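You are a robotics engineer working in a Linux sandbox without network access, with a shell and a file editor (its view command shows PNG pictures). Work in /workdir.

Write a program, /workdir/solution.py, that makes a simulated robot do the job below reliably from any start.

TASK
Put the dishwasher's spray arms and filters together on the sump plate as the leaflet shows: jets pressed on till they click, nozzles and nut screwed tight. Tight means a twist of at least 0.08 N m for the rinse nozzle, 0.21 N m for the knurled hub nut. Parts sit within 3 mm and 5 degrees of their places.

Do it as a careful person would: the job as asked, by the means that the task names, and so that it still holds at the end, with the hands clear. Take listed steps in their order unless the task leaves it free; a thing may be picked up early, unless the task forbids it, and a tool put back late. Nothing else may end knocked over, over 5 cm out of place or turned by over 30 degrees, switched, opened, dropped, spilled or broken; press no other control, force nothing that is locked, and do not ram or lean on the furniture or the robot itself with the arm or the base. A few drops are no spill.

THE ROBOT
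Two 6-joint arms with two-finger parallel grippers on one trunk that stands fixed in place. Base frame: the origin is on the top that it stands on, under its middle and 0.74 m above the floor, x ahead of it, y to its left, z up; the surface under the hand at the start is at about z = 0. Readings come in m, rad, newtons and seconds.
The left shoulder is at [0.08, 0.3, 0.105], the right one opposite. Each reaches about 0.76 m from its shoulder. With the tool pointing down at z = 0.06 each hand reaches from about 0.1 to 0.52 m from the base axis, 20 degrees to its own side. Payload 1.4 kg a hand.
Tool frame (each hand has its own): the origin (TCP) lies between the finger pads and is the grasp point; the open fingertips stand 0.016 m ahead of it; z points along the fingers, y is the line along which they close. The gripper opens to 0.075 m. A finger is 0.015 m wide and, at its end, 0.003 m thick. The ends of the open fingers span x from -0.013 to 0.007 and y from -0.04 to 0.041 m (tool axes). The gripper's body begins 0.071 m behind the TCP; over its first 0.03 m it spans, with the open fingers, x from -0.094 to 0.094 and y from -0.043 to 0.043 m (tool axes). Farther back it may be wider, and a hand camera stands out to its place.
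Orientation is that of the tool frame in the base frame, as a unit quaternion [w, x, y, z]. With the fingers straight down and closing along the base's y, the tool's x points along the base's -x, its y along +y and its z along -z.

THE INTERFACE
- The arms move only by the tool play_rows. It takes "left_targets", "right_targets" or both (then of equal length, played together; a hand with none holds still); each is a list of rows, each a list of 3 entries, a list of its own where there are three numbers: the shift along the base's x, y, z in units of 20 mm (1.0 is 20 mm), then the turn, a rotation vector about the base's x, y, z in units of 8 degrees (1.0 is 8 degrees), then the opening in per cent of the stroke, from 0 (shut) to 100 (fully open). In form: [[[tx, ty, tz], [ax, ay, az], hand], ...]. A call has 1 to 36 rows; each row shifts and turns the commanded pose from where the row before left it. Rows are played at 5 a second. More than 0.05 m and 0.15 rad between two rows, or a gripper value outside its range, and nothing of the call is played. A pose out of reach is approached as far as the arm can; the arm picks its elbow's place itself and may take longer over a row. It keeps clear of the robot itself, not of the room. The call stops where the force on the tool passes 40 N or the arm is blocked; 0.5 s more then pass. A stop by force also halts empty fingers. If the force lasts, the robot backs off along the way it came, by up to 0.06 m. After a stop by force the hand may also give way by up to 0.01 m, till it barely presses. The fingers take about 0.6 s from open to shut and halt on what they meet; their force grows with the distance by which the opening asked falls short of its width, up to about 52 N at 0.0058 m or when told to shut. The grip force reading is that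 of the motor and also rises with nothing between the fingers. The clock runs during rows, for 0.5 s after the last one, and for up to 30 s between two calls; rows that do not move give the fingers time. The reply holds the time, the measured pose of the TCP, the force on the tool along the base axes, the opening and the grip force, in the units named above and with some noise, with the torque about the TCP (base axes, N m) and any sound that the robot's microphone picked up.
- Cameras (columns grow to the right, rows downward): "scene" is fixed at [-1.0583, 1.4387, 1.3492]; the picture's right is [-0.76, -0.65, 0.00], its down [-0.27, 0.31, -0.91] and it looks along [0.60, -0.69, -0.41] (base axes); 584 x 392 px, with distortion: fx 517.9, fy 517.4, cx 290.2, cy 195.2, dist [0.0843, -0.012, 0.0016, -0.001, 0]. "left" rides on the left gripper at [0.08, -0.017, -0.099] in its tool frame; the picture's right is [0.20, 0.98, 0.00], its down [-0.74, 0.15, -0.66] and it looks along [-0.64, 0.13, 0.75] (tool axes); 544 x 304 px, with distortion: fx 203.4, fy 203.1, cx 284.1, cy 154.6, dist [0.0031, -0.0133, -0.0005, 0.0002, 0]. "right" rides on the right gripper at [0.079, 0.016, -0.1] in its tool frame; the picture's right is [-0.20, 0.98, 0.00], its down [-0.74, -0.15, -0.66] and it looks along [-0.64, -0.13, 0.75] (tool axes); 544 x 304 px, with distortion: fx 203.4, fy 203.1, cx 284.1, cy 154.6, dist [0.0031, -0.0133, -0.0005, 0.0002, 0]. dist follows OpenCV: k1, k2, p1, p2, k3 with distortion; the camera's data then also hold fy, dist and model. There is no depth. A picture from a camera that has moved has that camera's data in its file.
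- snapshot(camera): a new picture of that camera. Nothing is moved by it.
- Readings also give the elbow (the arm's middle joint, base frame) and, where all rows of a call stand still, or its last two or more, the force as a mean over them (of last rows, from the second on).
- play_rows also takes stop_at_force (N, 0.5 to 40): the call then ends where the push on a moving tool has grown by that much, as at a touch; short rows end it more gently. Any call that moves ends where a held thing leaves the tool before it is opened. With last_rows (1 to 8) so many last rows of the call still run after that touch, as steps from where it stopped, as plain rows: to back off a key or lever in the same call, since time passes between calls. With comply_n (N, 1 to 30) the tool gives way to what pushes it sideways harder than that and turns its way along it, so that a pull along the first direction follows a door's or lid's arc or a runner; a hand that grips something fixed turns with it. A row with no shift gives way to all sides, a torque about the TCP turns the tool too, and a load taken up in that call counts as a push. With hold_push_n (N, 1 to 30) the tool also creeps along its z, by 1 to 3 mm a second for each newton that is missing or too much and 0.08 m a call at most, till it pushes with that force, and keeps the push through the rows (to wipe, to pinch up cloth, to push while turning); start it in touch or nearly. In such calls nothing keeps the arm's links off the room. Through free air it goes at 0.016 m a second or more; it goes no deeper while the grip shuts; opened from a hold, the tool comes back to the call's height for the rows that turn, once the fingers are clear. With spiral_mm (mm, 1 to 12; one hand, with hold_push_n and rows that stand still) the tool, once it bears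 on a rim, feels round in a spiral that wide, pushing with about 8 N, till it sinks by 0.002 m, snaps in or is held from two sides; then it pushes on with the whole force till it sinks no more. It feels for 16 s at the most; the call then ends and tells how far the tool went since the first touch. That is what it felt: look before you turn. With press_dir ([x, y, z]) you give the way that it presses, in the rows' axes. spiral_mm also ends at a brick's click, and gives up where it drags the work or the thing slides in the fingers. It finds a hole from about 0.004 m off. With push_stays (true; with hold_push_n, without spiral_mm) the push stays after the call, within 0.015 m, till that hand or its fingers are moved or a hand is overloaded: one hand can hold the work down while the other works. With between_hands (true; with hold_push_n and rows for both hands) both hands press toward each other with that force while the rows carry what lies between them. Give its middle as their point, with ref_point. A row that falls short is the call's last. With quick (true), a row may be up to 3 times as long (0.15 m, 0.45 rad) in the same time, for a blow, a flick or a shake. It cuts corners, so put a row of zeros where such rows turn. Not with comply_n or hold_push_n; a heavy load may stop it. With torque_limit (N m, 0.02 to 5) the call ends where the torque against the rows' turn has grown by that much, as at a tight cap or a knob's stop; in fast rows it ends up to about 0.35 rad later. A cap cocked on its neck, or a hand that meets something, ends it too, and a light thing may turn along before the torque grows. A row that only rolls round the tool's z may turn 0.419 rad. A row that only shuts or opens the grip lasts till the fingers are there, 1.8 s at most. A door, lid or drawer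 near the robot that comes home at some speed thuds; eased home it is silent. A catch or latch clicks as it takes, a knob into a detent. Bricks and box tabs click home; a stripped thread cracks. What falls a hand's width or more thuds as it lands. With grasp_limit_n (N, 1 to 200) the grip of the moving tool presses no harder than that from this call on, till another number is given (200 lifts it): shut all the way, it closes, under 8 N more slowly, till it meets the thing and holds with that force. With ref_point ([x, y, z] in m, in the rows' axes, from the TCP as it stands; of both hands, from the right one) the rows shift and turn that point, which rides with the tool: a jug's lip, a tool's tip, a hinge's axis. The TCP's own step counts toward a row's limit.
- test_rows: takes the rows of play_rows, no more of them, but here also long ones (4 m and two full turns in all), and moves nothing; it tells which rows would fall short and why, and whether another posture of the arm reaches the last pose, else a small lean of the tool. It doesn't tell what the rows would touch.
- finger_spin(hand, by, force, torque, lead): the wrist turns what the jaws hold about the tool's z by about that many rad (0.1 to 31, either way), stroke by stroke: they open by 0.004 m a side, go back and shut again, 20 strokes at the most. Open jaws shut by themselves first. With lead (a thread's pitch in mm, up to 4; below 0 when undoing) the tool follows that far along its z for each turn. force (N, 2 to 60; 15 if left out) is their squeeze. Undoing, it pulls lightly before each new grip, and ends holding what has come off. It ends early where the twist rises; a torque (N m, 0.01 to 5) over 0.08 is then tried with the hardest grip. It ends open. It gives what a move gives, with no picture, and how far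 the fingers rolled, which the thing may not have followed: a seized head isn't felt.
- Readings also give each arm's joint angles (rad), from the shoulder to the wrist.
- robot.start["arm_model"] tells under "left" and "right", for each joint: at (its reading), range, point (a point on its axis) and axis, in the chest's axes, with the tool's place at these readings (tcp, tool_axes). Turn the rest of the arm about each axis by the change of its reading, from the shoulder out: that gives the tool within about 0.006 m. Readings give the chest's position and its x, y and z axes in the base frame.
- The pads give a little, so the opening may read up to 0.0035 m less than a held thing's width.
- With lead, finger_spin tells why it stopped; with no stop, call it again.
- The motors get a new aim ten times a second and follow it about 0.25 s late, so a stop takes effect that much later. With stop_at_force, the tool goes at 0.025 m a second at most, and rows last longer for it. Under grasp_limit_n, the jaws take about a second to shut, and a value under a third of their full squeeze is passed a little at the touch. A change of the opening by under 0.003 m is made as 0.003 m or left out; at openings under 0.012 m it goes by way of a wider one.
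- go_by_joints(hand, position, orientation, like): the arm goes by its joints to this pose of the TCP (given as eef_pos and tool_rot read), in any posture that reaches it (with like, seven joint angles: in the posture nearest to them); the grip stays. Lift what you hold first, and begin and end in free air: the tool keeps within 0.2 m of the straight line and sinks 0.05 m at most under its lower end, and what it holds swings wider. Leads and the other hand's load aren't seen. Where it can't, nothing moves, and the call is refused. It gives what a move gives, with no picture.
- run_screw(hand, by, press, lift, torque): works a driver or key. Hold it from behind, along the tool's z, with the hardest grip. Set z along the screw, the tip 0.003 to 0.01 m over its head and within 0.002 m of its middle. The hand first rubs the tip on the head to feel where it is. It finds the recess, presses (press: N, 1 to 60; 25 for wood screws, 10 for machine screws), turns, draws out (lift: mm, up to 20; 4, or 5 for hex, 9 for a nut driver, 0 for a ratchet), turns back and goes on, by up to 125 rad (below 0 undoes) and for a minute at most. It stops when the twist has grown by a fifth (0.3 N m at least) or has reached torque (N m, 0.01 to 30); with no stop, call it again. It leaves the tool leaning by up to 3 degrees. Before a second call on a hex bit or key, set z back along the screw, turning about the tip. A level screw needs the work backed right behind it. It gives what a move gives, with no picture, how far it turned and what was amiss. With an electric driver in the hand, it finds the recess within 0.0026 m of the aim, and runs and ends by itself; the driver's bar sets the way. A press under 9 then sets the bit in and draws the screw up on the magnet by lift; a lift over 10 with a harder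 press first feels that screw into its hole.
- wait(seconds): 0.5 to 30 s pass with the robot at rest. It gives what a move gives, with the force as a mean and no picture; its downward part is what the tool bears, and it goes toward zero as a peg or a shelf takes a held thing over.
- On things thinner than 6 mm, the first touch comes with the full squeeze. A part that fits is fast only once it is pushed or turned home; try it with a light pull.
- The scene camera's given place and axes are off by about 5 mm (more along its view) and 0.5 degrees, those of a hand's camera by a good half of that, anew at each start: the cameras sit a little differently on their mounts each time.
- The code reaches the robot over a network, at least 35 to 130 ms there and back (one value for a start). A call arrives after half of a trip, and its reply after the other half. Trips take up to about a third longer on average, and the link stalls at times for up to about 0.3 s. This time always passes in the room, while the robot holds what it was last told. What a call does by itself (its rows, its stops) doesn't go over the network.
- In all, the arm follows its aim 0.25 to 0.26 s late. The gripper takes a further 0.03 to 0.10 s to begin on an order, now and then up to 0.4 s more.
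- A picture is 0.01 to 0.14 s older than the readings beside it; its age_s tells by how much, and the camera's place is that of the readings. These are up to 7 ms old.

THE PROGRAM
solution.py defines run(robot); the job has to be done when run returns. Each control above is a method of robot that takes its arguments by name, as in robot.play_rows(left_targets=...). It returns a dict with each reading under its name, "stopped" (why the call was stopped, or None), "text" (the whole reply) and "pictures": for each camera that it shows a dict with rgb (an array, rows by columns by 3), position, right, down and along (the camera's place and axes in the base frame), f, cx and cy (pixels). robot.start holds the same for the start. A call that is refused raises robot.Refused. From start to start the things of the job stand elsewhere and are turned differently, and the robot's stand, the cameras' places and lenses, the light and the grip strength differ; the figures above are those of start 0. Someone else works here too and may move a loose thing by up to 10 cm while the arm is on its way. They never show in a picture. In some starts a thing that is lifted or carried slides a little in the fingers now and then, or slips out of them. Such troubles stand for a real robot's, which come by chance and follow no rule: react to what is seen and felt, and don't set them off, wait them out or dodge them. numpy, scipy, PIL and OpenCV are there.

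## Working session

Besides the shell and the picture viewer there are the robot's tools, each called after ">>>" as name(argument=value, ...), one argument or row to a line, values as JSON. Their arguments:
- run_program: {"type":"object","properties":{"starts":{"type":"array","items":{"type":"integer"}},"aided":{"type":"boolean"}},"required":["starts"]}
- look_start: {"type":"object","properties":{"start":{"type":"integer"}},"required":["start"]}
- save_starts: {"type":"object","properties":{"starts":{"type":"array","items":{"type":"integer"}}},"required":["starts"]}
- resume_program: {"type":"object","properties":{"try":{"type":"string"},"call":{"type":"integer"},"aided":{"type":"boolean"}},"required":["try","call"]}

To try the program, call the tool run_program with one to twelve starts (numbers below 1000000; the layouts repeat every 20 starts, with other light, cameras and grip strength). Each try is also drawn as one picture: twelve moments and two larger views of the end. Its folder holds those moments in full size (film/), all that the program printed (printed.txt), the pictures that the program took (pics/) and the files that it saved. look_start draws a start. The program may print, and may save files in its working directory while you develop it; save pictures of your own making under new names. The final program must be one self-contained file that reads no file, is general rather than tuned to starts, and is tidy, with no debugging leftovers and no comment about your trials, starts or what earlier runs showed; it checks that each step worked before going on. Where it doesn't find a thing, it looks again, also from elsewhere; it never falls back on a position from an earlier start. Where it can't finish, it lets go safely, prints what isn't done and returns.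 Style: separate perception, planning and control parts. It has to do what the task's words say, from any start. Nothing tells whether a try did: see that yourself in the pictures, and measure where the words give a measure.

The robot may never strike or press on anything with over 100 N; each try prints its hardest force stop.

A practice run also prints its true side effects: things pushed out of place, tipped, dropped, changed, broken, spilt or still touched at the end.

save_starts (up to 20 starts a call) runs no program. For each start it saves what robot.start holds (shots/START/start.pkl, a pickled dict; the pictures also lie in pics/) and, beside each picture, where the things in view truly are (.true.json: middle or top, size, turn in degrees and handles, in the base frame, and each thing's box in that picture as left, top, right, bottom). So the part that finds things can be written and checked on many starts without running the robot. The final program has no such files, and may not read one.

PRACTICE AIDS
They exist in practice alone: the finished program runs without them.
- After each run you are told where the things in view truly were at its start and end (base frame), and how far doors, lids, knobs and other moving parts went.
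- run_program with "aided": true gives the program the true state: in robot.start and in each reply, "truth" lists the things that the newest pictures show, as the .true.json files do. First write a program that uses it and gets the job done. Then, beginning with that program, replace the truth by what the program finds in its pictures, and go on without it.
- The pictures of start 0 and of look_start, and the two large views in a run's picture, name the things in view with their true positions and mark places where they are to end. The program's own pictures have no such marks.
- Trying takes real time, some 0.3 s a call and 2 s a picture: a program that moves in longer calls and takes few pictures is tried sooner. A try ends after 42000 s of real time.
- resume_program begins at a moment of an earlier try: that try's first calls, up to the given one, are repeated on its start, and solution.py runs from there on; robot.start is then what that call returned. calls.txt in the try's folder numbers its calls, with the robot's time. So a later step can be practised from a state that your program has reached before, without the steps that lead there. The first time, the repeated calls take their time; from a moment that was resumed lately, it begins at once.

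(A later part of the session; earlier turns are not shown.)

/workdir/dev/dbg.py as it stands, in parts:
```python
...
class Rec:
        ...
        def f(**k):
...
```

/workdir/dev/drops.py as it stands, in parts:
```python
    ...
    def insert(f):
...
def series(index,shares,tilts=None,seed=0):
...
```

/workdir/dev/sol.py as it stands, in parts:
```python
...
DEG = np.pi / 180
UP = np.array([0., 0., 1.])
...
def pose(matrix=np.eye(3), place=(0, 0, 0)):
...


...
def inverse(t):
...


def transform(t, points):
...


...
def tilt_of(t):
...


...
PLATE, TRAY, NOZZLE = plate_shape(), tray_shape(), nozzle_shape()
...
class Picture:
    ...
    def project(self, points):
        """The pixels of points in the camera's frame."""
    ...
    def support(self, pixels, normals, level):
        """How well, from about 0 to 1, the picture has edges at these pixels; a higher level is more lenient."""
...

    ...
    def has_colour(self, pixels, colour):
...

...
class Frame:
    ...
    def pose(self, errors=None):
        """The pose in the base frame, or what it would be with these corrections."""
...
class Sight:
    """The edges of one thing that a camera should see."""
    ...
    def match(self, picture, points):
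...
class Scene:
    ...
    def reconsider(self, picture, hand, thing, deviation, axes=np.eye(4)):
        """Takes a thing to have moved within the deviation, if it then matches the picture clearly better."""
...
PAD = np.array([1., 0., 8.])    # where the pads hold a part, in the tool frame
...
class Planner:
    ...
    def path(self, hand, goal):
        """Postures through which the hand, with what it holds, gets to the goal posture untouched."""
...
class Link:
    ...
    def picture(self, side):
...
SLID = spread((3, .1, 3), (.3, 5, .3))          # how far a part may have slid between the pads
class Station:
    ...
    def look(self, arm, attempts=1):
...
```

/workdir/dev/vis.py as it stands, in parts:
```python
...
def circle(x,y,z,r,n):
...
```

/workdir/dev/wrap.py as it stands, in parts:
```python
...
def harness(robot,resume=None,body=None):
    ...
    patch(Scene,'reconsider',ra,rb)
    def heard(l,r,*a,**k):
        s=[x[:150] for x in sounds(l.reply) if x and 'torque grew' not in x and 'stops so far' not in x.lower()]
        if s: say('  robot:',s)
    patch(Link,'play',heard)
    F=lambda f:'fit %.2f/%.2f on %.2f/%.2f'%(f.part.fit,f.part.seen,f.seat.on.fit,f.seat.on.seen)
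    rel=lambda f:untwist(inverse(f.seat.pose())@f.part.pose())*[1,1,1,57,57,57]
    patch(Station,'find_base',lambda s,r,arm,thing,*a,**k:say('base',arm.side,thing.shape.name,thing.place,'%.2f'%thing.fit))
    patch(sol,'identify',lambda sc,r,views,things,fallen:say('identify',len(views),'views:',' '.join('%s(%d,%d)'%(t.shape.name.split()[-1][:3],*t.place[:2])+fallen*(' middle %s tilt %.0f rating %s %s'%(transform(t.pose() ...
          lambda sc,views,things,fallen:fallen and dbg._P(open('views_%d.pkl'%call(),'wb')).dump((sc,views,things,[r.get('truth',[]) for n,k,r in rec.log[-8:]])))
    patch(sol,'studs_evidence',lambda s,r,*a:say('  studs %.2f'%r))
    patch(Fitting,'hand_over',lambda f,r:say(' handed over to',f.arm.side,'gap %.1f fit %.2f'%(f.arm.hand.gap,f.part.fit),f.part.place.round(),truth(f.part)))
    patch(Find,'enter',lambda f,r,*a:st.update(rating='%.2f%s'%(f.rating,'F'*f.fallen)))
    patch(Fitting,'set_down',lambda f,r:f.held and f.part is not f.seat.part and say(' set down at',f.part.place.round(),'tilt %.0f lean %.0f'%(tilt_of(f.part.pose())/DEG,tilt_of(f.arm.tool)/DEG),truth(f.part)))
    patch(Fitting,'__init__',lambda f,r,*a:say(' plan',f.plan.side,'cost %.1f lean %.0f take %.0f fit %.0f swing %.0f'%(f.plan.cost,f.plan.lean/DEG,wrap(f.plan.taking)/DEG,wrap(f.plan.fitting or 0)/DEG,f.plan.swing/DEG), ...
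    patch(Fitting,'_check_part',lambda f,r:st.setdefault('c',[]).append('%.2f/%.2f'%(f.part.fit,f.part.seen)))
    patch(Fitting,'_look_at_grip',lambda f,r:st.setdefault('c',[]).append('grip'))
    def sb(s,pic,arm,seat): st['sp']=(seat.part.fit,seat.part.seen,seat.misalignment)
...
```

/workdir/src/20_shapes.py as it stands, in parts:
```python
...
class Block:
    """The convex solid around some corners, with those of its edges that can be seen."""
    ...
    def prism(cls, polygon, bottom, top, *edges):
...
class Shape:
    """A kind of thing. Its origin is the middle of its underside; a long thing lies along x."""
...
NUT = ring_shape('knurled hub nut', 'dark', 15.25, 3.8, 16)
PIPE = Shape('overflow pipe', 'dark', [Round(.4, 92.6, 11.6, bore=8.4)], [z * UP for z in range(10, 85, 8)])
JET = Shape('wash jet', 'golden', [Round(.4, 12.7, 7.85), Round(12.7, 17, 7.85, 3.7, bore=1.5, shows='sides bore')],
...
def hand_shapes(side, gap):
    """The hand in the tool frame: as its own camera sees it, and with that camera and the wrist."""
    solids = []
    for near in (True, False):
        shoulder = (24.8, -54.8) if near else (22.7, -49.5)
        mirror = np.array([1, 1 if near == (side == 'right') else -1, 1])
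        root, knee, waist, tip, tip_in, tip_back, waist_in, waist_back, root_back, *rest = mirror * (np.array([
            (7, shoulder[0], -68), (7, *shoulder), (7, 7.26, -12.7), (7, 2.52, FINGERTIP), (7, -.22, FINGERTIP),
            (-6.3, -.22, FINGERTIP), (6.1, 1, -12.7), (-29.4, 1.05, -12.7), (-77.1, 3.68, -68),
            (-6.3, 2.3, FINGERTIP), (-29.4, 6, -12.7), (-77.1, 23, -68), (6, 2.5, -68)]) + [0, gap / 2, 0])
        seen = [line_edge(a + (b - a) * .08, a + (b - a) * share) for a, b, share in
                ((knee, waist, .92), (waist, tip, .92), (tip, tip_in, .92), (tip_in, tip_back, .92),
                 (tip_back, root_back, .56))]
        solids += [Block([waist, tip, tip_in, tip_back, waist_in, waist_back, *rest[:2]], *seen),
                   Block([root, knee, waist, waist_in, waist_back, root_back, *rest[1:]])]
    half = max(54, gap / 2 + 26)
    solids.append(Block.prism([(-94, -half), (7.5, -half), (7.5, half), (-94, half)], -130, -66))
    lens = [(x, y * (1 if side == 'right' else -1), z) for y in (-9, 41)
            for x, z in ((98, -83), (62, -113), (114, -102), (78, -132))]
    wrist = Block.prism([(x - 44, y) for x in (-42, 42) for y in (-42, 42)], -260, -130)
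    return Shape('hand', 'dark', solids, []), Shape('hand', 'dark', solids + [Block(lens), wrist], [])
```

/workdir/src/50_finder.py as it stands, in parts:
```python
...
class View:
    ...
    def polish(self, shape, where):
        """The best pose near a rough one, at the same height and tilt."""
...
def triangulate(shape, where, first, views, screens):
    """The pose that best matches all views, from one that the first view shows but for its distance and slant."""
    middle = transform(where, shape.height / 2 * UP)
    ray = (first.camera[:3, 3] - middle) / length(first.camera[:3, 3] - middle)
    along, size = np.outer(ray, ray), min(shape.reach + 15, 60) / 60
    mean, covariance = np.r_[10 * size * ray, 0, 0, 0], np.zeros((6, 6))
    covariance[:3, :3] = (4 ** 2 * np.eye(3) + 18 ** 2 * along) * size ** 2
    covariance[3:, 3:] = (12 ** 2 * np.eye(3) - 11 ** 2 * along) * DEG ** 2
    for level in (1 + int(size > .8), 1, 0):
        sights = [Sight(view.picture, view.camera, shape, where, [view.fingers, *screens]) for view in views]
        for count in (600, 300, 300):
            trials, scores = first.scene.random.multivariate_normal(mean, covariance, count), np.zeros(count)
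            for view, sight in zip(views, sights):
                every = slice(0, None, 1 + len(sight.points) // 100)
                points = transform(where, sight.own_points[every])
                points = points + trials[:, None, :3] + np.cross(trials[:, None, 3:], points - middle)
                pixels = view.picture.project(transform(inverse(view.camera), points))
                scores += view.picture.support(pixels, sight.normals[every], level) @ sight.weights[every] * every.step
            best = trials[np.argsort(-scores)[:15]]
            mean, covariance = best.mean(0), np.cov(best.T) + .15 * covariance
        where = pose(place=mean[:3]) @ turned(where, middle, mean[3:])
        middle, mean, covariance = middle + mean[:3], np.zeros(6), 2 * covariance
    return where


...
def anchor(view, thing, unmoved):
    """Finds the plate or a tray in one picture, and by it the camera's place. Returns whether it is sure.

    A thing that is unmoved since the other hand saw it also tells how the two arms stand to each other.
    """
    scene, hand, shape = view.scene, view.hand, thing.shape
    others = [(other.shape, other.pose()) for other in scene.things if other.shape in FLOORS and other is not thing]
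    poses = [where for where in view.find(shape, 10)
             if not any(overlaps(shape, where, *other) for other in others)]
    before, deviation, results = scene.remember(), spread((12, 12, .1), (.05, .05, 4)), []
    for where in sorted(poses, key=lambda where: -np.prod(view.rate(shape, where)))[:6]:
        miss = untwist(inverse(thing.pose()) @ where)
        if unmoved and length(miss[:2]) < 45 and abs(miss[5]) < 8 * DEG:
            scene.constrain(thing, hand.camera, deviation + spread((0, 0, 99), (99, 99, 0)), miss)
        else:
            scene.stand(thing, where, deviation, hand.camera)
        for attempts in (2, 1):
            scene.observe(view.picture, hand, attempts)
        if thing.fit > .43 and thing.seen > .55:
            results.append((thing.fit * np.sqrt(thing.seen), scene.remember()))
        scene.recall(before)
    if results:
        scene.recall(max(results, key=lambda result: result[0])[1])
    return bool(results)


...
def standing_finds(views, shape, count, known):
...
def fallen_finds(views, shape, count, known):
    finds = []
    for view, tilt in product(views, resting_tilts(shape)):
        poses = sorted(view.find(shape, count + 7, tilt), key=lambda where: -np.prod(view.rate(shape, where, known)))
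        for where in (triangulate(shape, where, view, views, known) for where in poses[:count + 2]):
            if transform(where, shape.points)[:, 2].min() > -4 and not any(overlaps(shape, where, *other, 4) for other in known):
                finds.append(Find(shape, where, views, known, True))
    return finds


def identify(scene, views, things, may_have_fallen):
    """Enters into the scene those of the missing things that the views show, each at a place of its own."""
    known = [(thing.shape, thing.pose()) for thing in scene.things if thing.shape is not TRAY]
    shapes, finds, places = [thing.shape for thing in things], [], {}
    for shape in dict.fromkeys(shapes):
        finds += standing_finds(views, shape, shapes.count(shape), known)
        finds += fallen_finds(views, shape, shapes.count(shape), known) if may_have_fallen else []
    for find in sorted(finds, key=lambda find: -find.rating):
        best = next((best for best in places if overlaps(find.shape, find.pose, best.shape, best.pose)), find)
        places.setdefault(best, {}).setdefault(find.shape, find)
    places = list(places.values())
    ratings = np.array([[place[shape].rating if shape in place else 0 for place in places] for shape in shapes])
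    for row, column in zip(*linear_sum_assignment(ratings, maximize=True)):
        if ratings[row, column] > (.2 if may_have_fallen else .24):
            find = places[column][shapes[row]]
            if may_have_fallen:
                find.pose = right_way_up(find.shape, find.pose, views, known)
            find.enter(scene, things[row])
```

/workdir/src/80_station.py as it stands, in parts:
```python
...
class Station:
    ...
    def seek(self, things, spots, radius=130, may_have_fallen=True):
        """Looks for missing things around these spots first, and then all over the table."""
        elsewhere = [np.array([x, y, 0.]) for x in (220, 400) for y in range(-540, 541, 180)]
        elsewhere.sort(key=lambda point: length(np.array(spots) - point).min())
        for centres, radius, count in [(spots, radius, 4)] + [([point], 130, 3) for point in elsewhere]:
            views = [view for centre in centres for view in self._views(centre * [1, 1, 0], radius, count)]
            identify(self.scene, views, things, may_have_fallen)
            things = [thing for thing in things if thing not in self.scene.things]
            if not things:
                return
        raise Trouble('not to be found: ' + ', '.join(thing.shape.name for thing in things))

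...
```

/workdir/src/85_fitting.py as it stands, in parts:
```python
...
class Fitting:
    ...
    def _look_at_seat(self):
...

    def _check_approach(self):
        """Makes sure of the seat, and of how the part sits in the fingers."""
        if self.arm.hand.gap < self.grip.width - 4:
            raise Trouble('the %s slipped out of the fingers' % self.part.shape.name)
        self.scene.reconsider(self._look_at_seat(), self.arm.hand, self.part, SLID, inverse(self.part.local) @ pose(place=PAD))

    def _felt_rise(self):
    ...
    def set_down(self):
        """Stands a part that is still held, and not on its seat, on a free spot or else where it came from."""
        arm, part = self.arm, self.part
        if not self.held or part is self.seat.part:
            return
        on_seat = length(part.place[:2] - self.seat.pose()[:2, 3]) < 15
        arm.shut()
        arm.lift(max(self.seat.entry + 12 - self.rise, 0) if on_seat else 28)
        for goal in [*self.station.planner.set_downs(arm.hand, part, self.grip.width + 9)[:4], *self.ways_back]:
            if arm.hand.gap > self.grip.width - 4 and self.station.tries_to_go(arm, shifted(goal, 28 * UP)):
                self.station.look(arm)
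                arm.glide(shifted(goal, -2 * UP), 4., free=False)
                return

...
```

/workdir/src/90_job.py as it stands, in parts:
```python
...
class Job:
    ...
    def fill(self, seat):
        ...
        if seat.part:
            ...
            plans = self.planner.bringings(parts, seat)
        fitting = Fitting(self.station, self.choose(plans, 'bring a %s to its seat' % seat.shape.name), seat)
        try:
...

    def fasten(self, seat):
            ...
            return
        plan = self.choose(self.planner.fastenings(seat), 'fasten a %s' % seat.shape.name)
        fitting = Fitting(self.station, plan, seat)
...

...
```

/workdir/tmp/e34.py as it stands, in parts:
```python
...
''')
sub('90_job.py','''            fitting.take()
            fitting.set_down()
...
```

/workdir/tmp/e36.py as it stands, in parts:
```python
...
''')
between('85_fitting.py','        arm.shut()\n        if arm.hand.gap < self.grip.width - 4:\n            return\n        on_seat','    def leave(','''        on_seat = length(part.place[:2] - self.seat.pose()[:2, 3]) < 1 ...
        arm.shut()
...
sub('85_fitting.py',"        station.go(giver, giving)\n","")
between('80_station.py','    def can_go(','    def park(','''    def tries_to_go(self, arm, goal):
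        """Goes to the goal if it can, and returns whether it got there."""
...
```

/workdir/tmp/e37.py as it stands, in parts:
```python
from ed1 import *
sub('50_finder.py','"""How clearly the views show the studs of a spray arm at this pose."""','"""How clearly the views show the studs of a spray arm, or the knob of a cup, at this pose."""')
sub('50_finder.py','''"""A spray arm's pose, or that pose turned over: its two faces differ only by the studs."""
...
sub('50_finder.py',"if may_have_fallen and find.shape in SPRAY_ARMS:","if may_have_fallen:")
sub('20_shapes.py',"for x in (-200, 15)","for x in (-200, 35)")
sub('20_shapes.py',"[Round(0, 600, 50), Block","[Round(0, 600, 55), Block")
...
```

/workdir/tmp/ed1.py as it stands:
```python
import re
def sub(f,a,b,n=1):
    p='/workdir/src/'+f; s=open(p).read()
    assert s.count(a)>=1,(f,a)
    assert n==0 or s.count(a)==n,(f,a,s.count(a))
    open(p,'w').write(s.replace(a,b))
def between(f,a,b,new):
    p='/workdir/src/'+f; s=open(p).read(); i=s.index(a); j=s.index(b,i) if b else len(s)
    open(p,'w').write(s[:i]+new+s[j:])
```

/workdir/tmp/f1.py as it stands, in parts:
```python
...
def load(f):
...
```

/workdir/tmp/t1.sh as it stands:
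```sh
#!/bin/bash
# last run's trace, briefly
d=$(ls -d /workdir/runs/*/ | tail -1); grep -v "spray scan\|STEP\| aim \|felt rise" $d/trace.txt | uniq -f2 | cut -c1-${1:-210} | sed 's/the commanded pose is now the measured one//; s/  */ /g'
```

View /workdir/tmp/g.png

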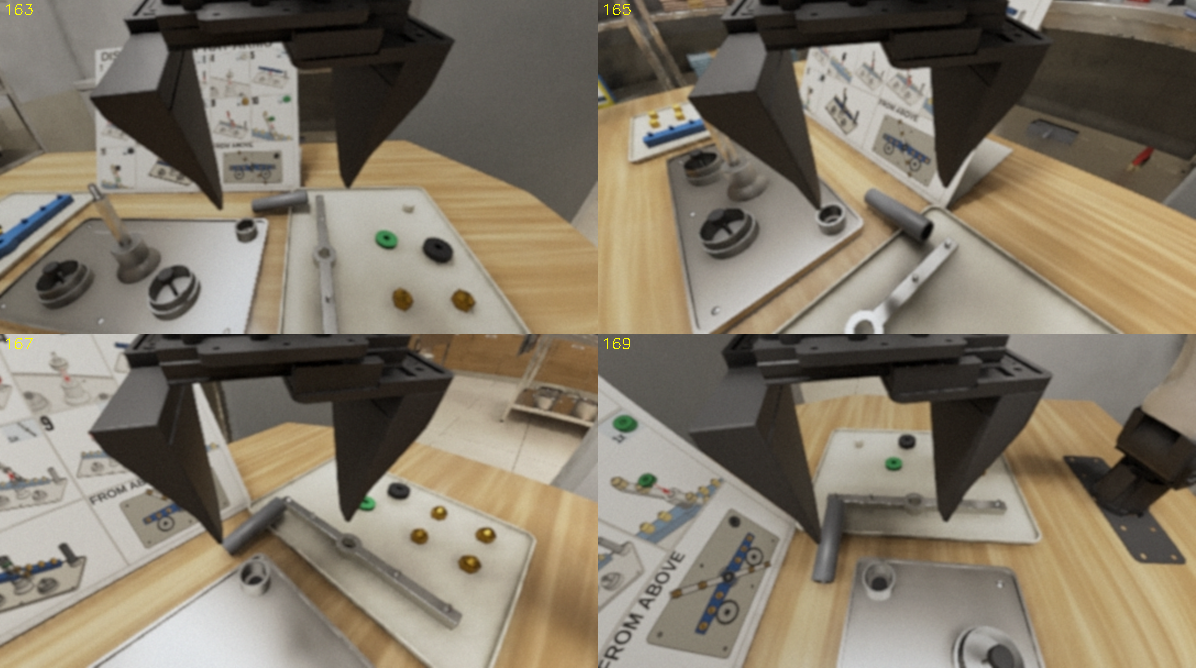

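```bash
cd /workdir/tmp && cat > f3.py <<'E'
from f1 import *
sc,views,things,T=load(glob.glob('/workdir/runs/%s/views_%s.pkl'%tuple(sys.argv[1:3]))[0]); S=things[0].shape
known=[(x.shape,x.pose()) for x in sc.things if x.shape is not TRAY]
fs=sorted(fallen_finds(views,S,1,known)+standing_finds(views,S,1,known),key=lambda f:-f.rating); f=fs[0]; ims=[]
print([(transform(x.pose,S.height/2*UP).round().tolist(),round(tilt_of(x.pose)/DEG),round(x.rating,2)) for x in fs[:6]])
for v in views:
    w=v.polish(S,f.pose); si=Sight(v.picture,v.camera,S,w,[v.fingers,*known]); P=v.picture; px=P.project(si.points); s=4
    pp=P.project(transform(inverse(v.camera)@w,S.patch))
    print('match %.2f'%si.match(P,si.points),{c:round(P.has_colour(pp,c).mean(),2) for c in (S.colour,'grey')},(w-f.pose)[:3,3])
    im=cv2.resize(P.rgb[:,:,::-1].astype('u1'),None,fx=s,fy=s,interpolation=cv2.INTER_CUBIC); sup=P.support(px,si.normals,0)
    for p,a in zip(px,sup): cv2.circle(im,tuple(np.round(((p+.5)*s-.5)*16).astype(int)),14,(0,255,0) if a>.3 else (0,0,255),-1,cv2.LINE_AA,4)
    c=((pp.mean(0))*s).astype(int); im=np.pad(im,((160,160),(160,160),(0,0))); ims.append(im[max(c[1],0):c[1]+320,max(c[0],0):c[0]+320][::-1,::-1])
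cv2.imwrite('g.png',np.hstack([cv2.resize(i,(320,320)) for i in ims if i.size]))
E
python3 f3.py 032_start18 169
```

```text
[([448.0, -197.0, 20.0], 78, np.float64(0.16)), ([446.0, -198.0, 11.0], 88, np.float64(0.16)), ([440.0, -199.0, 16.0], 82, np.float64(0.15)), ([449.0, -198.0, 19.0], 101, np.float64(0.14)), ([387.0, -138.0, 65.0], 23, np.float64(0.11)), ([530.0, -240.0, 51.0], 22, np.float64(0.09))]
match 0.30 {'dark': np.float64(1.0), 'grey': np.float64(1.0)} [ 1.68 -1.52  0.  ]
match 0.30 {'dark': np.float64(0.9), 'grey': np.float64(1.0)} [-0.58  0.39  0.  ]
match 0.21 {'dark': np.float64(1.0), 'grey': np.float64(1.0)} [-4.46  0.36  0.  ]
match 0.11 {'dark': np.float64(0.7), 'grey': np.float64(0.5)} [-7.91  2.27  0.  ]
```

View /workdir/tmp/g.png

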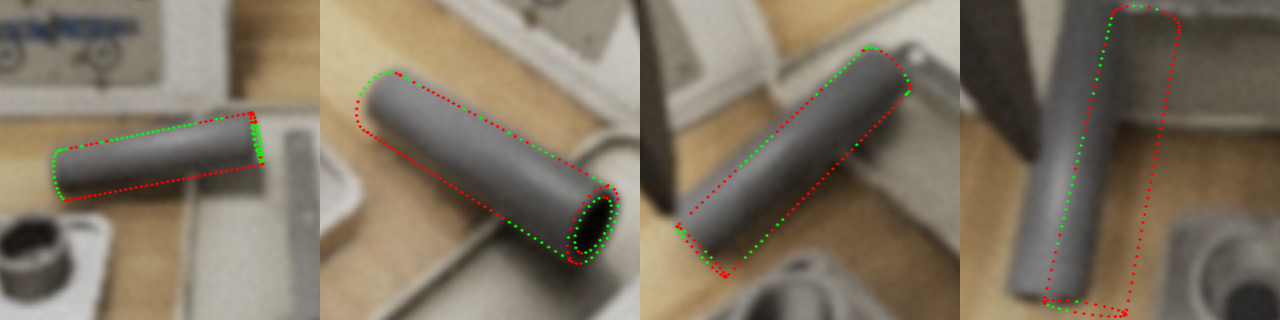

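```bash
cd /workdir/tmp && python3 show.py 32 18 1.25 all 167 169
```

```text
(no output)
```

View /workdir/tmp/g.png

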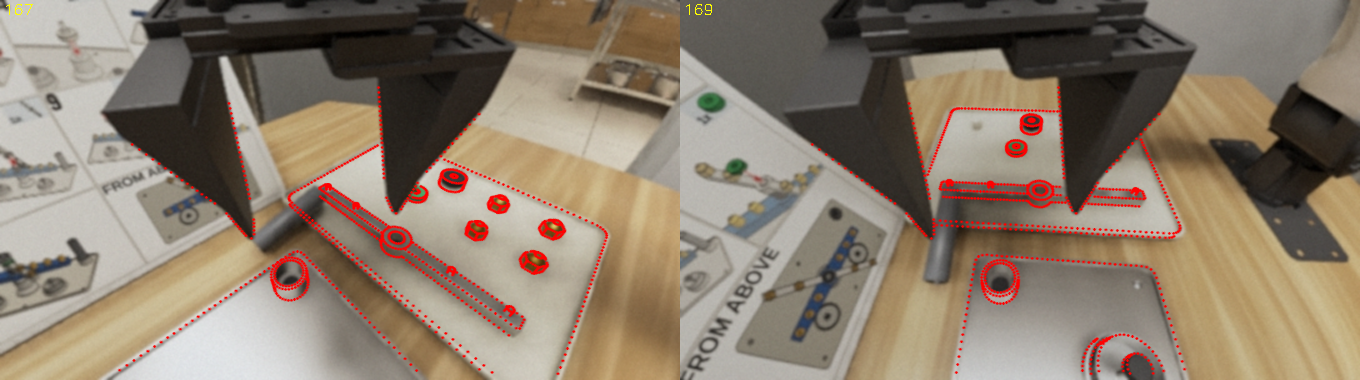

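```bash
cd /workdir/tmp && cat > e38.py <<'E'
from ed1 import *
sub('50_finder.py','''            trials, scores = first.scene.random.multivariate_normal(mean, covariance, count), np.zeros(count)
''','''            trials = first.scene.random.multivariate_normal(mean, covariance, count)

            def tried(own_points):
                points = transform(where, own_points)
                return points + trials[:, None, :3] + np.cross(trials[:, None, 3:], points - middle)

            scores = 5 * (tried(shape.points[::2])[..., 2].min(1) + 2).clip(None, 0)     # it cannot sink into the table
''')
sub('50_finder.py','''                points = transform(where, sight.own_points[every])
                points = points + trials[:, None, :3] + np.cross(trials[:, None, 3:], points - middle)
                pixels = view.picture.project(transform(inverse(view.camera), points))
''','''                pixels = view.picture.project(transform(inverse(view.camera), tried(sight.own_points[every])))
''')
sub('50_finder.py',"if transform(where, shape.points)[:, 2].min() > -4 and not any(","if not any(")
sub('50_finder.py',"for count in (600, 300, 300):","for count in (600, 300, 300, 300):")
sub('50_finder.py',"best = trials[np.argsort(-scores)[:15]]","best = trials[np.argsort(-scores)[:20]]")
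sub('50_finder.py',"def identify(scene, views, things, may_have_fallen):","def identify(scene, views, things, may_have_fallen, least_rating):")
sub('50_finder.py',"> (.2 if may_have_fallen else .24):","> least_rating:")
sub('80_station.py','''then all over the table."""''','''then all over the table, and then again less strictly."""''')
sub('80_station.py','''        for centres, radius, count in [(spots, radius, 4)] + [([point], 130, 3) for point in elsewhere]:
''','''        searches = [(spots, radius, 4)] + [([point], 130, 3) for point in elsewhere]
        for least_rating, (centres, radius, count) in product((.2 if may_have_fallen else .24, .14), searches):
''')
sub('80_station.py',"identify(self.scene, views, things, may_have_fallen)","identify(self.scene, views, things, may_have_fallen, least_rating)")
E
python3 e38.py && cd .. && python3 build.py && sed -i 's/lambda sc,r,views,things,fallen:say/lambda sc,r,views,things,fallen,least:say/; s/lambda sc,views,things,fallen:fallen/lambda sc,views,things,fallen,least:fallen/' dev/wrap.py && cd tmp && time python3 f3.py 032_start18 169; python3 f3.py 032_start18 176;  python3 f3.py 029_start18 801
```

```text
[([442.0, -197.0, 14.0], 95, np.float64(0.17)), ([441.0, -197.0, 15.0], 96, np.float64(0.17)), ([442.0, -197.0, 15.0], 96, np.float64(0.17)), ([446.0, -200.0, 13.0], 92, np.float64(0.16)), ([448.0, -196.0, 19.0], 78, np.float64(0.16)), ([446.0, -197.0, 12.0], 88, np.float64(0.15))]
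match 0.33 {'dark': np.float64(1.0), 'grey': np.float64(1.0)} [ 3.22 -2.4   0.  ]
match 0.23 {'dark': np.float64(1.0), 'grey': np.float64(1.0)} [5.01 0.09 0.  ]
match 0.28 {'dark': np.float64(1.0), 'grey': np.float64(1.0)} [-0.5  -0.03  0.  ]
match 0.12 {'dark': np.float64(0.8), 'grey': np.float64(1.0)} [-2.5   0.61  0.  ]
[([449.0, -198.0, 19.0], 101, np.float64(0.19)), ([437.0, -199.0, 17.0], 98, np.float64(0.18)), ([446.0, -198.0, 12.0], 91, np.float64(0.18)), ([445.0, -199.0, 11.0], 91, np.float64(0.18)), ([443.0, -208.0, 18.0], 100, np.float64(0.17)), ([438.0, -199.0, 17.0], 99, np.float64(0.17))]
match 0.33 {'dark': np.float64(1.0), 'grey': np.float64(1.0)} [0.62 0.11 0.  ]
match 0.27 {'dark': np.float64(0.5), 'grey': np.float64(1.0)} [-1.06  1.7   0.  ]
match 0.22 {'dark': np.float64(1.0), 'grey': np.float64(1.0)} [0.19 1.64 0.  ]
[([249.0, -10.0, 18.0], 0, np.float64(0.12))]
match 0.11 {'grey': np.float64(1.0)} [  3.25 -10.64   0.  ]
match 0.19 {'grey': np.float64(1.0)} [ 0.13 -1.45  0.  ]
match 0.07 {'grey': np.float64(0.94)} [-0.62 -4.06  0.  ]
match 0.15 {'grey': np.float64(1.0)} [ 3.01 -1.85  0.  ]
real	0m7.912s
user	0m7.867s
sys	0m0.122s
```

```bash
cd /workdir/tmp && cat > e39.py <<'E'
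from ed1 import *
sub('85_fitting.py','''        self.scene.reconsider(self._look_at_seat(), self.arm.hand, self.part, SLID, inverse(self.part.local) @ pose(place=PAD))
''','''        self._allow_for_sliding(self._look_at_seat())
''')
sub('85_fitting.py','''    def _check_approach(self):''','''    def _allow_for_sliding(self, picture):
        self.scene.reconsider(picture, self.arm.hand, self.part, SLID, inverse(self.part.local) @ pose(place=PAD))

    def _check_approach(self):''')
sub('85_fitting.py','''if on_seat else 28)
''','''if on_seat else 28)
        self._allow_for_sliding(self.station.look(arm))
''')
E
python3 e39.py && cd .. && python3 build.py
```

```text
(no output)
```

>>> resume_program(
  try="025_start18",
  call=120,
  aided=true,
)

```text
start 18: the program ran to its end; ended at 1006 s after 376 calls; force stops 0; side effects: none; picture: runs/033_start18/film.png
truly, at the start (base frame, m): sump plate middle [0.333, -0.023, 0.07], turned -91.0 degrees; filter cup middle [0.45, 0.345, 0.025], turned -90.0 degrees; filter cup middle [0.445, -0.335, 0.025], turned -90.0 degrees; overflow pipe middle [0.445, -0.402, 0.051], turned -90.0 degrees; bearing bush middle [0.388, 0.368, 0.01], turned -90.0 degrees; wash arm middle [0.35, 0.228, 0.017], turned 0.0 degrees; spacer sleeve middle [0.388, 0.308, 0.016], turned -90.0 degrees; rinse arm middle [0.35, -0.265, 0.015], turned 0.0 degrees; top collar middle [0.381, -0.35, 0.008], turned -177.0 degrees; knurled hub nut middle [0.36, -0.404, 0.012], turned -90.0 degrees; wash jet middle [0.242, 0.37, 0.013], turned -90.0 degrees; wash jet middle [0.242, 0.315, 0.013], turned -90.0 degrees; wash jet middle [0.288, 0.37, 0.013], turned -90.0 degrees; wash jet middle [0.288, 0.315, 0.013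], turned -90.0 degrees; wash jet middle [0.334, 0.37, 0.013], turned -90.0 degrees; wash jet middle [0.374, 0.272, 0.013], turned -179.0 degrees
truly, at the end (base frame, m): sump plate middle [0.333, -0.023, 0.07], turned -91.0 degrees; filter cup middle [0.298, 0.05, 0.029], turned -103.0 degrees; filter cup middle [0.296, -0.095, 0.029], turned -89.0 degrees; overflow pipe middle [0.388, -0.156, 0.055], turned -49.0 degrees; bearing bush middle [0.388, 0.368, 0.01], turned -90.0 degrees; wash arm middle [0.35, 0.228, 0.017], turned 0.0 degrees; spacer sleeve middle [0.388, 0.308, 0.016], turned -90.0 degrees; rinse arm middle [0.35, -0.265, 0.015], turned 0.0 degrees; top collar middle [0.381, -0.35, 0.008], turned -177.0 degrees; knurled hub nut middle [0.36, -0.404, 0.012], turned -90.0 degrees; wash jet middle [0.242, 0.37, 0.013], turned -90.0 degrees; wash jet middle [0.242, 0.315, 0.013], turned -90.0 degrees; wash jet middle [0.288, 0.37, 0.013], turned -90.0 degrees; wash jet middle [0.288, 0.315, 0.013], turned -90.0 degrees; wash jet middle [0.334, 0.37, 0.013], turned -90.0 degrees; wash jet middle [0.374, 0.272, 0.013], turned -179.0 degrees
Trying again, because no hand can bring a overflow pipe to its seat.
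```

```bash
cd /workdir && tmp/t1.sh
```

```text
[120 259s] plan right cost 4.2 lean 10 take -10 fit 29 swing 0 from [ 449. -401. 4.]
[129 270s] took ['0.42/1.00', '0.41/1.00', 'grip'] gap 22.7 fit 0.34 in hand [14.74 -0.49 87.71]
[131 274s] DROP overflow pipe at [ 450. -306. 43.]
[145 296s] identify 4 views: pip(448,-306) middle [ 448. -306. 50.] tilt 0 rating 0.42 (true [ 446. -309.] z[ 4. 97.] yaw -76.0 tilt 0)
[145 296s] plan right cost 4.1 lean 10 take -2 fit 29 swing 0 from [ 448. -306. 4.]
[153 313s] took ['0.45/1.00', '0.47/1.00', 'grip'] gap 22.2 fit 0.38 in hand [15.16 0.35 86.46]
[155 318s] DROP overflow pipe at [ 409. -179. 56.]
[169 338s] identify 4 views: pip(374,-181) middle [ 372. -228. 25.] tilt 83 rating 0.21F (true [ 370. -230.] z[ 3. 49.] yaw 166.0 tilt 82)
[169 338s] plan right cost 7.2 lean 40 take 86 fit 0 swing 0 from [ 375. -182. 19.]
[177 358s] took ['0.49/1.00', '0.43/1.00', 'grip'] gap 22.4 fit 0.35 in hand [-39.23 -1.87 55.25]
[180 361s] reconsidered overflow pipe 0.36->0.45 [-0.35 -3.25 -1.59 -2.01 0.31 0.3 ]
[183 371s] set down at [ 132. -102. 2.] tilt 0 lean 140 (true [ 131. -105.] z[ 0. 94.] yaw 22.0 tilt 3)
[187 376s] TROUBLE in go : there is no free way for the right hand
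[195 396s] identify 4 views: pip(132,-101) middle [ 133. -101. 46.] tilt 0 rating 0.42 (true [ 133. -104.] z[ 0. 93.] yaw 22.0 tilt 0)
[195 396s] plan right cost 3.4 lean 5 take 72 fit 29 swing 0 from [ 133. -101. 0.]
[204 413s] took ['0.48/1.00', '0.49/1.00', 'grip'] gap 22.7 fit 0.37 in hand [ 7.39 0.15 87.91]
[207 419s] DROP overflow pipe at [ 260. -140. 76.]
[221 444s] identify 4 views: pip(288,-169) middle [ 266. -209. 24.] tilt 91 rating 0.31F (true [ 265. -211.] z[ 6. 42.] yaw 148.0 tilt 91)
[221 444s] plan right cost 6.7 lean 40 take 60 fit 0 swing 0 from [ 289. -169. 24.]
[232 467s] took ['0.34/1.00', '0.27/0.99', 'grip'] gap 22.4 fit 0.35 in hand [-47.21 -0.24 45.7 ]
[238 481s] set down at [ 157. -140. 3.] tilt 3 lean 131 (true [ 153. -141.] z[ 0. 94.] yaw 87.0 tilt 3)
[250 504s] identify 4 views: pip(156,-138) middle [ 157. -139. 46.] tilt 0 rating 0.44 (true [ 155. -142.] z[ 0. 93.] yaw 87.0 tilt 0)
[250 504s] plan right cost 3.4 lean 5 take 70 fit 29 swing 0 from [ 157. -139. 0.]
[259 523s] took ['0.47/1.00', '0.47/1.00', 'grip'] gap 22.4 fit 0.39 in hand [ 7.16 -0.32 86.85]
[262 529s] DROP overflow pipe at [ 290. -168. 84.]
[276 553s] identify 4 views: overflow pipe MISSING (true [ 249. -197.] z[ 6. 42.] yaw 160.0 tilt 91)
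[283 572s] identify 3 views: pip(232,-238) middle [ 249. -196. 24.] tilt 90 rating 0.23F (true [ 249. -197.] z[ 6. 42.] yaw 160.0 tilt 91)
[283 572s] plan right cost 7.6 lean -20 take 68 fit 0 swing 0 from [ 232. -239. 24.]
[289 583s] robot: ['the right forearm leant on something, up to 5 N']
[293 588s] robot: ['the right forearm leant on something, up to 4 N']
[298 593s] robot: ['the right forearm leant on something, up to 5 N']
[300 595s] robot: ['the right forearm leant on something, up to 4 N']
[301 597s] robot: ['the right forearm leant on something, up to 5 N']
[307 602s] took ['0.45/1.00', '0.47/1.00', 'grip', 'grip', 'grip'] gap 22.7 fit 0.30 in hand [58.27 -1.55 34.71]
[310 605s] reconsidered overflow pipe 0.29->0.41 [-0.97 -3.75 -0.67 -4.3 1.42 0.05]
[313 614s] set down at [175. -13. -0.] tilt 6 lean 124 (true [178. -12.] z[-1. 97.] yaw -156.0 tilt 167)
[315 616s] robot: ['heard: thud']
[325 632s] identify 4 views: overflow pipe MISSING (true [187. 30.] z[-5. 29.] yaw 165.0 tilt 90)
[330 645s] TROUBLE in go : there is no free way for the right hand
[332 649s] identify 3 views: overflow pipe MISSING (true [187. 30.] z[-5. 29.] yaw 165.0 tilt 90)
[444 919s] identify 4 views: pip(200,76) middle [187. 32. 10.] tilt 90 rating 0.18F (true [187. 30.] z[-5. 29.] yaw 165.0 tilt 90)
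[444 919s] TROUBLE in fill : no hand can bring a overflow pipe to its seat
[444 919s] plan right cost 7.2 lean 40 take 74 fit 0 swing 0 from [200. 76. 10.]
[454 936s] took ['0.43/1.00', '0.42/1.00', 'grip'] gap 22.9 fit 0.34 in hand [-48.1 2. 47.16]
[460 950s] set down at [ 165. -139. 1.] tilt 0 lean 130 (true [ 163. -141.] z[ 0. 93.] yaw -8.0 tilt 1)
[472 972s] identify 4 views: pip(163,-137) middle [ 163. -138. 46.] tilt 0 rating 0.44 (true [ 162. -141.] z[ 0. 93.] yaw -8.0 tilt 0)
[472 972s] plan right cost 3.4 lean 5 take 71 fit 29 swing 0 from [ 163. -138. 0.]
[480 986s] took ['0.50/1.00', '0.50/1.00', 'grip'] gap 22.7 fit 0.35 in hand [ 8.13 0.04 87.15]
[496 1006s] placed [ -0.16 0.04 -0.28 0.13 -0.83 -44.93] fit 0.47/0.88 on 0.46/0.57 support [ 0.02 -0.04 -0.73] (true [ 388. -156.] z[ 8. 101.] yaw -49.0 tilt 0) 
[496 1006s] END cpu 180
```

```bash
cd /workdir/tmp && python3 f3.py 033_start18 325; python3 f3.py 033_start18 276 >/dev/null; cp g.png g1.png; python3 f3.py 033_start18 325 >/dev/null; python3 - <<'E'
import cv2,numpy as np
a,b=cv2.imread('g.png'),cv2.imread('g1.png'); w=max(a.shape[1],b.shape[1])
cv2.imwrite('g.png',np.vstack([np.pad(x,((0,0),(0,w-x.shape[1]),(0,0))) for x in (a,b)]))
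E
python3 a6.py 33 18 286 294 "overflow pipe" | cut -c1-200; python3 a6.py 31 18 168 172 "filter cup" | cut -c1-200
```

```text
[([187.0, 31.0, 10.0], 90, np.float64(0.18)), ([187.0, 32.0, 10.0], 90, np.float64(0.17)), ([187.0, 31.0, 10.0], 90, np.float64(0.17)), ([187.0, 32.0, 10.0], 90, np.float64(0.17)), ([187.0, 31.0, 11.0], 90, np.float64(0.17)), ([187.0, 31.0, 11.0], 90, np.float64(0.16))]
match 0.55 {'dark': np.float64(0.1), 'grey': np.float64(1.0)} [-0.44  1.24  0.  ]
match 0.21 {'dark': np.float64(1.0), 'grey': np.float64(1.0)} [ 3.67 -1.47  0.  ]
match 0.54 {'dark': np.float64(0.5), 'grey': np.float64(1.0)} [0.29 0.17 0.  ]
match 0.29 {'dark': np.float64(0.3), 'grey': np.float64(1.0)} [-5.5   1.78  0.  ]
286 snap
287 r 2 q [ 45  15 108  71  98 -20] gap 36 F [-2 -2  0] T0.05 [ 248 -165   58] h67 l-16 y160.0 t91 
288 snap
289 r 5 q [ 45  17 111  66  98 -20] gap 36 F [-1  0  2] T-0.02 [ 252 -162   37] h66 l-15 y160.0 t91 the right forearm leant on something, up to 5 N
290 r 2 q [ 45  17 111  66  98 -20] gap 36 F [ 0 -1  2] T0.00 [ 252 -162   36] h67 l-15 y160.0 t91 the right forearm leant on something, up to 5 N
291 r 2 q [ 45  17 111  65  98 -20] gap 36 F [0 0 3] T0.01 [ 253 -162   35] h66 l-15 y160.0 t91 the right forearm leant on something, up to 5 N
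292 r 2 q [ 45  17 111  65  98 -20] gap 36 F [-1 -3  2] T0.04 [ 252 -162   35] h66 l-15 y160.0 t91 the right forearm leant on something, up to 5 N
293 r 2 q [ 45  17 111  65  98 -20] gap 36 F [0 0 2] T-0.02 [ 252 -162   35] h66 l-15 y160.0 t91 the right forearm leant on something, up to 4 N
168 r 33 q [ 22  -4 159  30  12  82] gap 44 F [ 3  0 -3] T0.00 [132 -85 106] h-66 l-78 y-106.0 t141 
169 snap
170 r 8 q [ 21   4 162  18  12  81] gap 44 F [-3  0  9] T-0.04 [134 -87  82] h-67 l-78 y-108.0 t141 the right forearm leant on something, up to 20 N
171 r 2 q [ 22   4 161  19  12  81] gap 44 F [ 1 -1 -1] T-0.01 [134 -86  82] h-67 l-78 y-108.0 t141 the right forearm leant on something, up to 19 N
```

View /workdir/tmp/g.png

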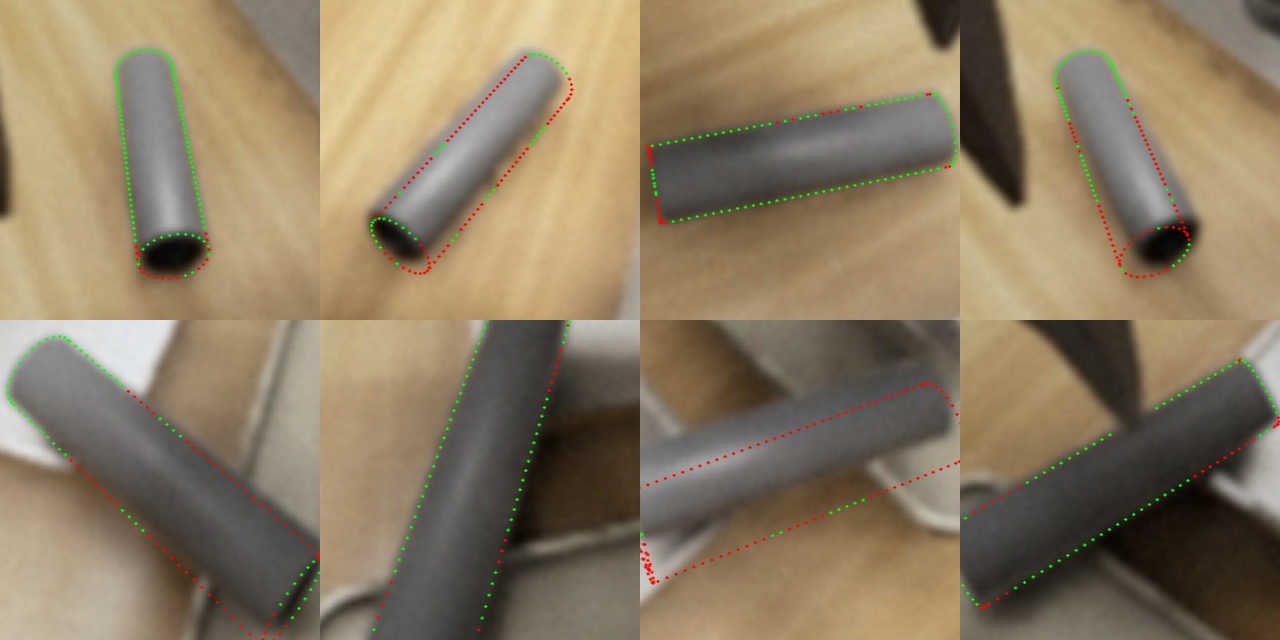

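```bash
cd /workdir/tmp && grep -l "leant" ../runs/*/trace.txt; cat > e40.py <<'E'
from ed1 import *
sub('20_shapes.py',"PIPE = Shape('overflow pipe', 'dark',","PIPE = Shape('overflow pipe', 'grey',")
sub('20_shapes.py',"wrist = Block.prism([(x - 44, y) for x in (-42, 42) for y in (-42, 42)], -260, -130)",
"wrist = Block.prism([(75 * np.cos(a) - 44, 75 * np.sin(a)) for a in np.arange(8) * np.pi / 4], -260, -130)")
sub('90_job.py',"'bring a %s to its seat'","'bring the %s to its seat'")
sub('90_job.py',"'fasten a %s'","'fasten the %s'")
E
python3 e40.py && cd .. && python3 build.py && cd tmp && for c in 325 276; do python3 f3.py 033_start18 $c | head -1; done; python3 f3.py 032_start18 169 | head -1; cd ..; cat > solution.py <<'E'
import sys; sys.path.insert(0,'/workdir/dev')
from drops import *
def run(robot): harness(robot,resume=(25,226,18),body=series(5,[.3,.7,.9,.5],[0,0,0,60]))
E
```

```text
../runs/031_start18/trace.txt
../runs/033_start18/trace.txt
[([186.0, 33.0, 10.0], 90, np.float64(0.39)), ([186.0, 34.0, 10.0], 90, np.float64(0.39)), ([186.0, 34.0, 10.0], 90, np.float64(0.39)), ([186.0, 34.0, 10.0], 90, np.float64(0.39)), ([189.0, 31.0, 14.0], 94, np.float64(0.39)), ([186.0, 34.0, 10.0], 90, np.float64(0.38))]
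[([250.0, -195.0, 24.0], 89, np.float64(0.34)), ([250.0, -195.0, 24.0], 91, np.float64(0.34)), ([251.0, -195.0, 24.0], 91, np.float64(0.34)), ([250.0, -195.0, 24.0], 89, np.float64(0.34)), ([250.0, -195.0, 24.0], 89, np.float64(0.33)), ([250.0, -195.0, 24.0], 91, np.float64(0.33))]
[([517.0, -126.0, 27.0], 98, np.float64(0.3)), ([517.0, -126.0, 27.0], 94, np.float64(0.29)), ([516.0, -126.0, 29.0], 81, np.float64(0.28)), ([517.0, -143.0, 25.0], 85, np.float64(0.25)), ([518.0, -148.0, 25.0], 84, np.float64(0.25)), ([449.0, -196.0, 19.0], 102, np.float64(0.23))]
```

>>> resume_program(
  try="025_start18",
  call=226,
  aided=true,
)

```text
start 18: the program ran to its end; ended at 772 s after 203 calls; force stops 0; side effects: none; picture: runs/034_start18/film.png
truly, at the start (base frame, m): sump plate middle [0.333, -0.023, 0.07], turned -91.0 degrees; filter cup middle [0.45, 0.345, 0.025], turned -90.0 degrees; filter cup middle [0.445, -0.335, 0.025], turned -90.0 degrees; overflow pipe middle [0.445, -0.402, 0.051], turned -90.0 degrees; bearing bush middle [0.388, 0.368, 0.01], turned -90.0 degrees; wash arm middle [0.35, 0.228, 0.017], turned 0.0 degrees; spacer sleeve middle [0.388, 0.308, 0.016], turned -90.0 degrees; rinse arm middle [0.35, -0.265, 0.015], turned 0.0 degrees; top collar middle [0.381, -0.35, 0.008], turned -177.0 degrees; knurled hub nut middle [0.36, -0.404, 0.012], turned -90.0 degrees; wash jet middle [0.242, 0.37, 0.013], turned -90.0 degrees; wash jet middle [0.242, 0.315, 0.013], turned -90.0 degrees; wash jet middle [0.288, 0.37, 0.013], turned -90.0 degrees; wash jet middle [0.288, 0.315, 0.013], turned -90.0 degrees; wash jet middle [0.334, 0.37, 0.013], turned -90.0 degrees; wash jet middle [0.374, 0.272, 0.013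], turned -179.0 degrees
truly, at the end (base frame, m): sump plate middle [0.333, -0.023, 0.07], turned -91.0 degrees; filter cup middle [0.298, 0.05, 0.029], turned -103.0 degrees; filter cup middle [0.296, -0.095, 0.029], turned -89.0 degrees; overflow pipe middle [0.388, -0.156, 0.055], turned -50.0 degrees; bearing bush middle [0.333, -0.023, 0.058], turned -138.0 degrees; wash arm middle [0.333, -0.023, 0.077], turned -94.0 degrees; spacer sleeve middle [0.388, 0.308, 0.016], turned -90.0 degrees; rinse arm middle [0.35, -0.265, 0.015], turned 0.0 degrees; top collar middle [0.381, -0.35, 0.008], turned -177.0 degrees; knurled hub nut middle [0.36, -0.404, 0.012], turned -90.0 degrees; wash jet middle [0.326, -0.133, 0.09], turned 156.0 degrees; wash jet middle [0.382, 0.118, 0.017], turned 111.0 degrees; wash jet middle [0.403, -0.115, 0.017], turned 152.0 degrees; wash jet middle [0.374, 0.221, 0.013], turned -107.0 degrees; wash jet middle [0.334, 0.37, 0.013], turned -90.0 degrees; wash jet middle [0.374, 0.272, 0.013], turned -179.0 degrees
```

```bash
cd /workdir && tmp/t1.sh
```

```text
[226 408s] plan left cost 6.4 lean 25 take -4 fit -61 swing 0 from [286. 316. 4.]
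[235 421s] took ['0.56/1.00', '0.59/1.00', 'grip'] gap 15.0 fit 0.44 in hand [ 6.4 0.17 20.82]
[237 425s] DROP wash jet at [374. 223. 87.]
[238 427s] robot: ['heard: thud']
[251 448s] identify 4 views: jet(372,223) middle [372. 223. 12.] tilt 0 rating 0.47 (true [374. 221.] z[ 4. 21.] yaw -107.0 tilt 0)
[251 448s] plan left cost 6.3 lean 25 take 19 fit -61 swing 0 from [285. 371. 4.]
[260 464s] took ['0.51/1.00', '0.44/1.00', 'grip'] gap 15.0 fit 0.43 in hand [ 5.95 0.19 20.03]
[262 470s] DROP wash jet at [410. 6. 141.]
[263 472s] robot: ['heard: thud']
[276 492s] identify 4 views: jet(394,-11) middle [394. -11. 16.] tilt 0 rating 0.43 (true [394. -14.] z[ 8. 25.] yaw 174.0 tilt 0)
[277 499s] plan right cost 4.5 lean 5 take 45 fit 29 swing 0 from [394. -11. 7.]
[288 515s] took ['0.62/1.00', '0.57/1.00', 'grip'] gap 15.0 fit 0.35 in hand [ 1.56 -0.2 19.44]
[290 519s] DROP wash jet at [ 341. -116. 105.]
[304 542s] identify 4 views: wash jet MISSING (true [ 339. -120.] z[82. 99.] yaw 160.0 tilt 0)
[311 561s] identify 3 views: wash jet MISSING (true [ 339. -120.] z[82. 99.] yaw 160.0 tilt 0)
[330 599s] TROUBLE in go : there is no free way for the right hand
[332 603s] identify 3 views: wash jet MISSING (true [ 339. -120.] z[82. 99.] yaw 160.0 tilt 0)
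[354 649s] identify 3 views: jet(376,217) middle [372. 224. 9.] tilt 90 rating 0.25F (true [374. 221.] z[ 4. 21.] yaw -107.0 tilt 0)
[354 649s] plan left cost 6.3 lean 25 take 36 fit -61 swing 0 from [240. 316. 4.]
[363 663s] took ['0.53/1.00', '0.49/1.00', 'grip'] gap 14.7 fit 0.42 in hand [ 5.91 0.14 20.37]
[366 671s] DROP wash jet at [369. 103. 140.]
[367 672s] robot: ['heard: thud']
[380 695s] identify 4 views: jet(381,121) middle [382. 122. 16.] tilt 4 rating 0.35F (true [382. 118.] z[ 8. 25.] yaw 111.0 tilt 0)
[380 695s] plan left cost 6.3 lean 25 take 53 fit -61 swing 0 from [239. 371. 4.]
[389 710s] took ['0.44/1.00', '0.51/1.00', 'grip'] gap 15.0 fit 0.47 in hand [ 6.95 0.27 19.59]
[401 727s] feel round at 1.5
[407 738s] placed [ 0.07 0.02 1.4 -0.23 0.06 -15.35] fit 0.47/1.00 on 0.54/0.31 support [ -0.02 0.02 -92.03] (true [ 328. -134.] z[ 83. 100.] yaw 156.0 tilt 0) (true [333. -23.] z[64. 90.] yaw -93.0
[408 746s] plan right cost 2.0 lean 5 take 27 fit 27 swing 0 from [ 328. -131. 83.]
[416 757s] took ['0.45/1.00', '0.44/1.00', 'grip'] gap 15.0 fit 0.40 in hand [ 0.45 -0.17 19.12]
[422 765s] robot: ['heard: snap']
[425 768s] pressed 18 (true [ 326. -133.] z[82. 99.] yaw 156.0 tilt 0)
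[429 772s] placed [ -0.2 0.11 0.29 0.06 0.09 -15.18] fit 0.44/1.00 on 0.51/0.88 support [ 0. -0.24 -92.77] (true [ 326. -133.] z[82. 99.] yaw 156.0 tilt 0) (true [333. -23.] z[64. 90.] yaw -94.0 t
[429 772s] END cpu 64
```

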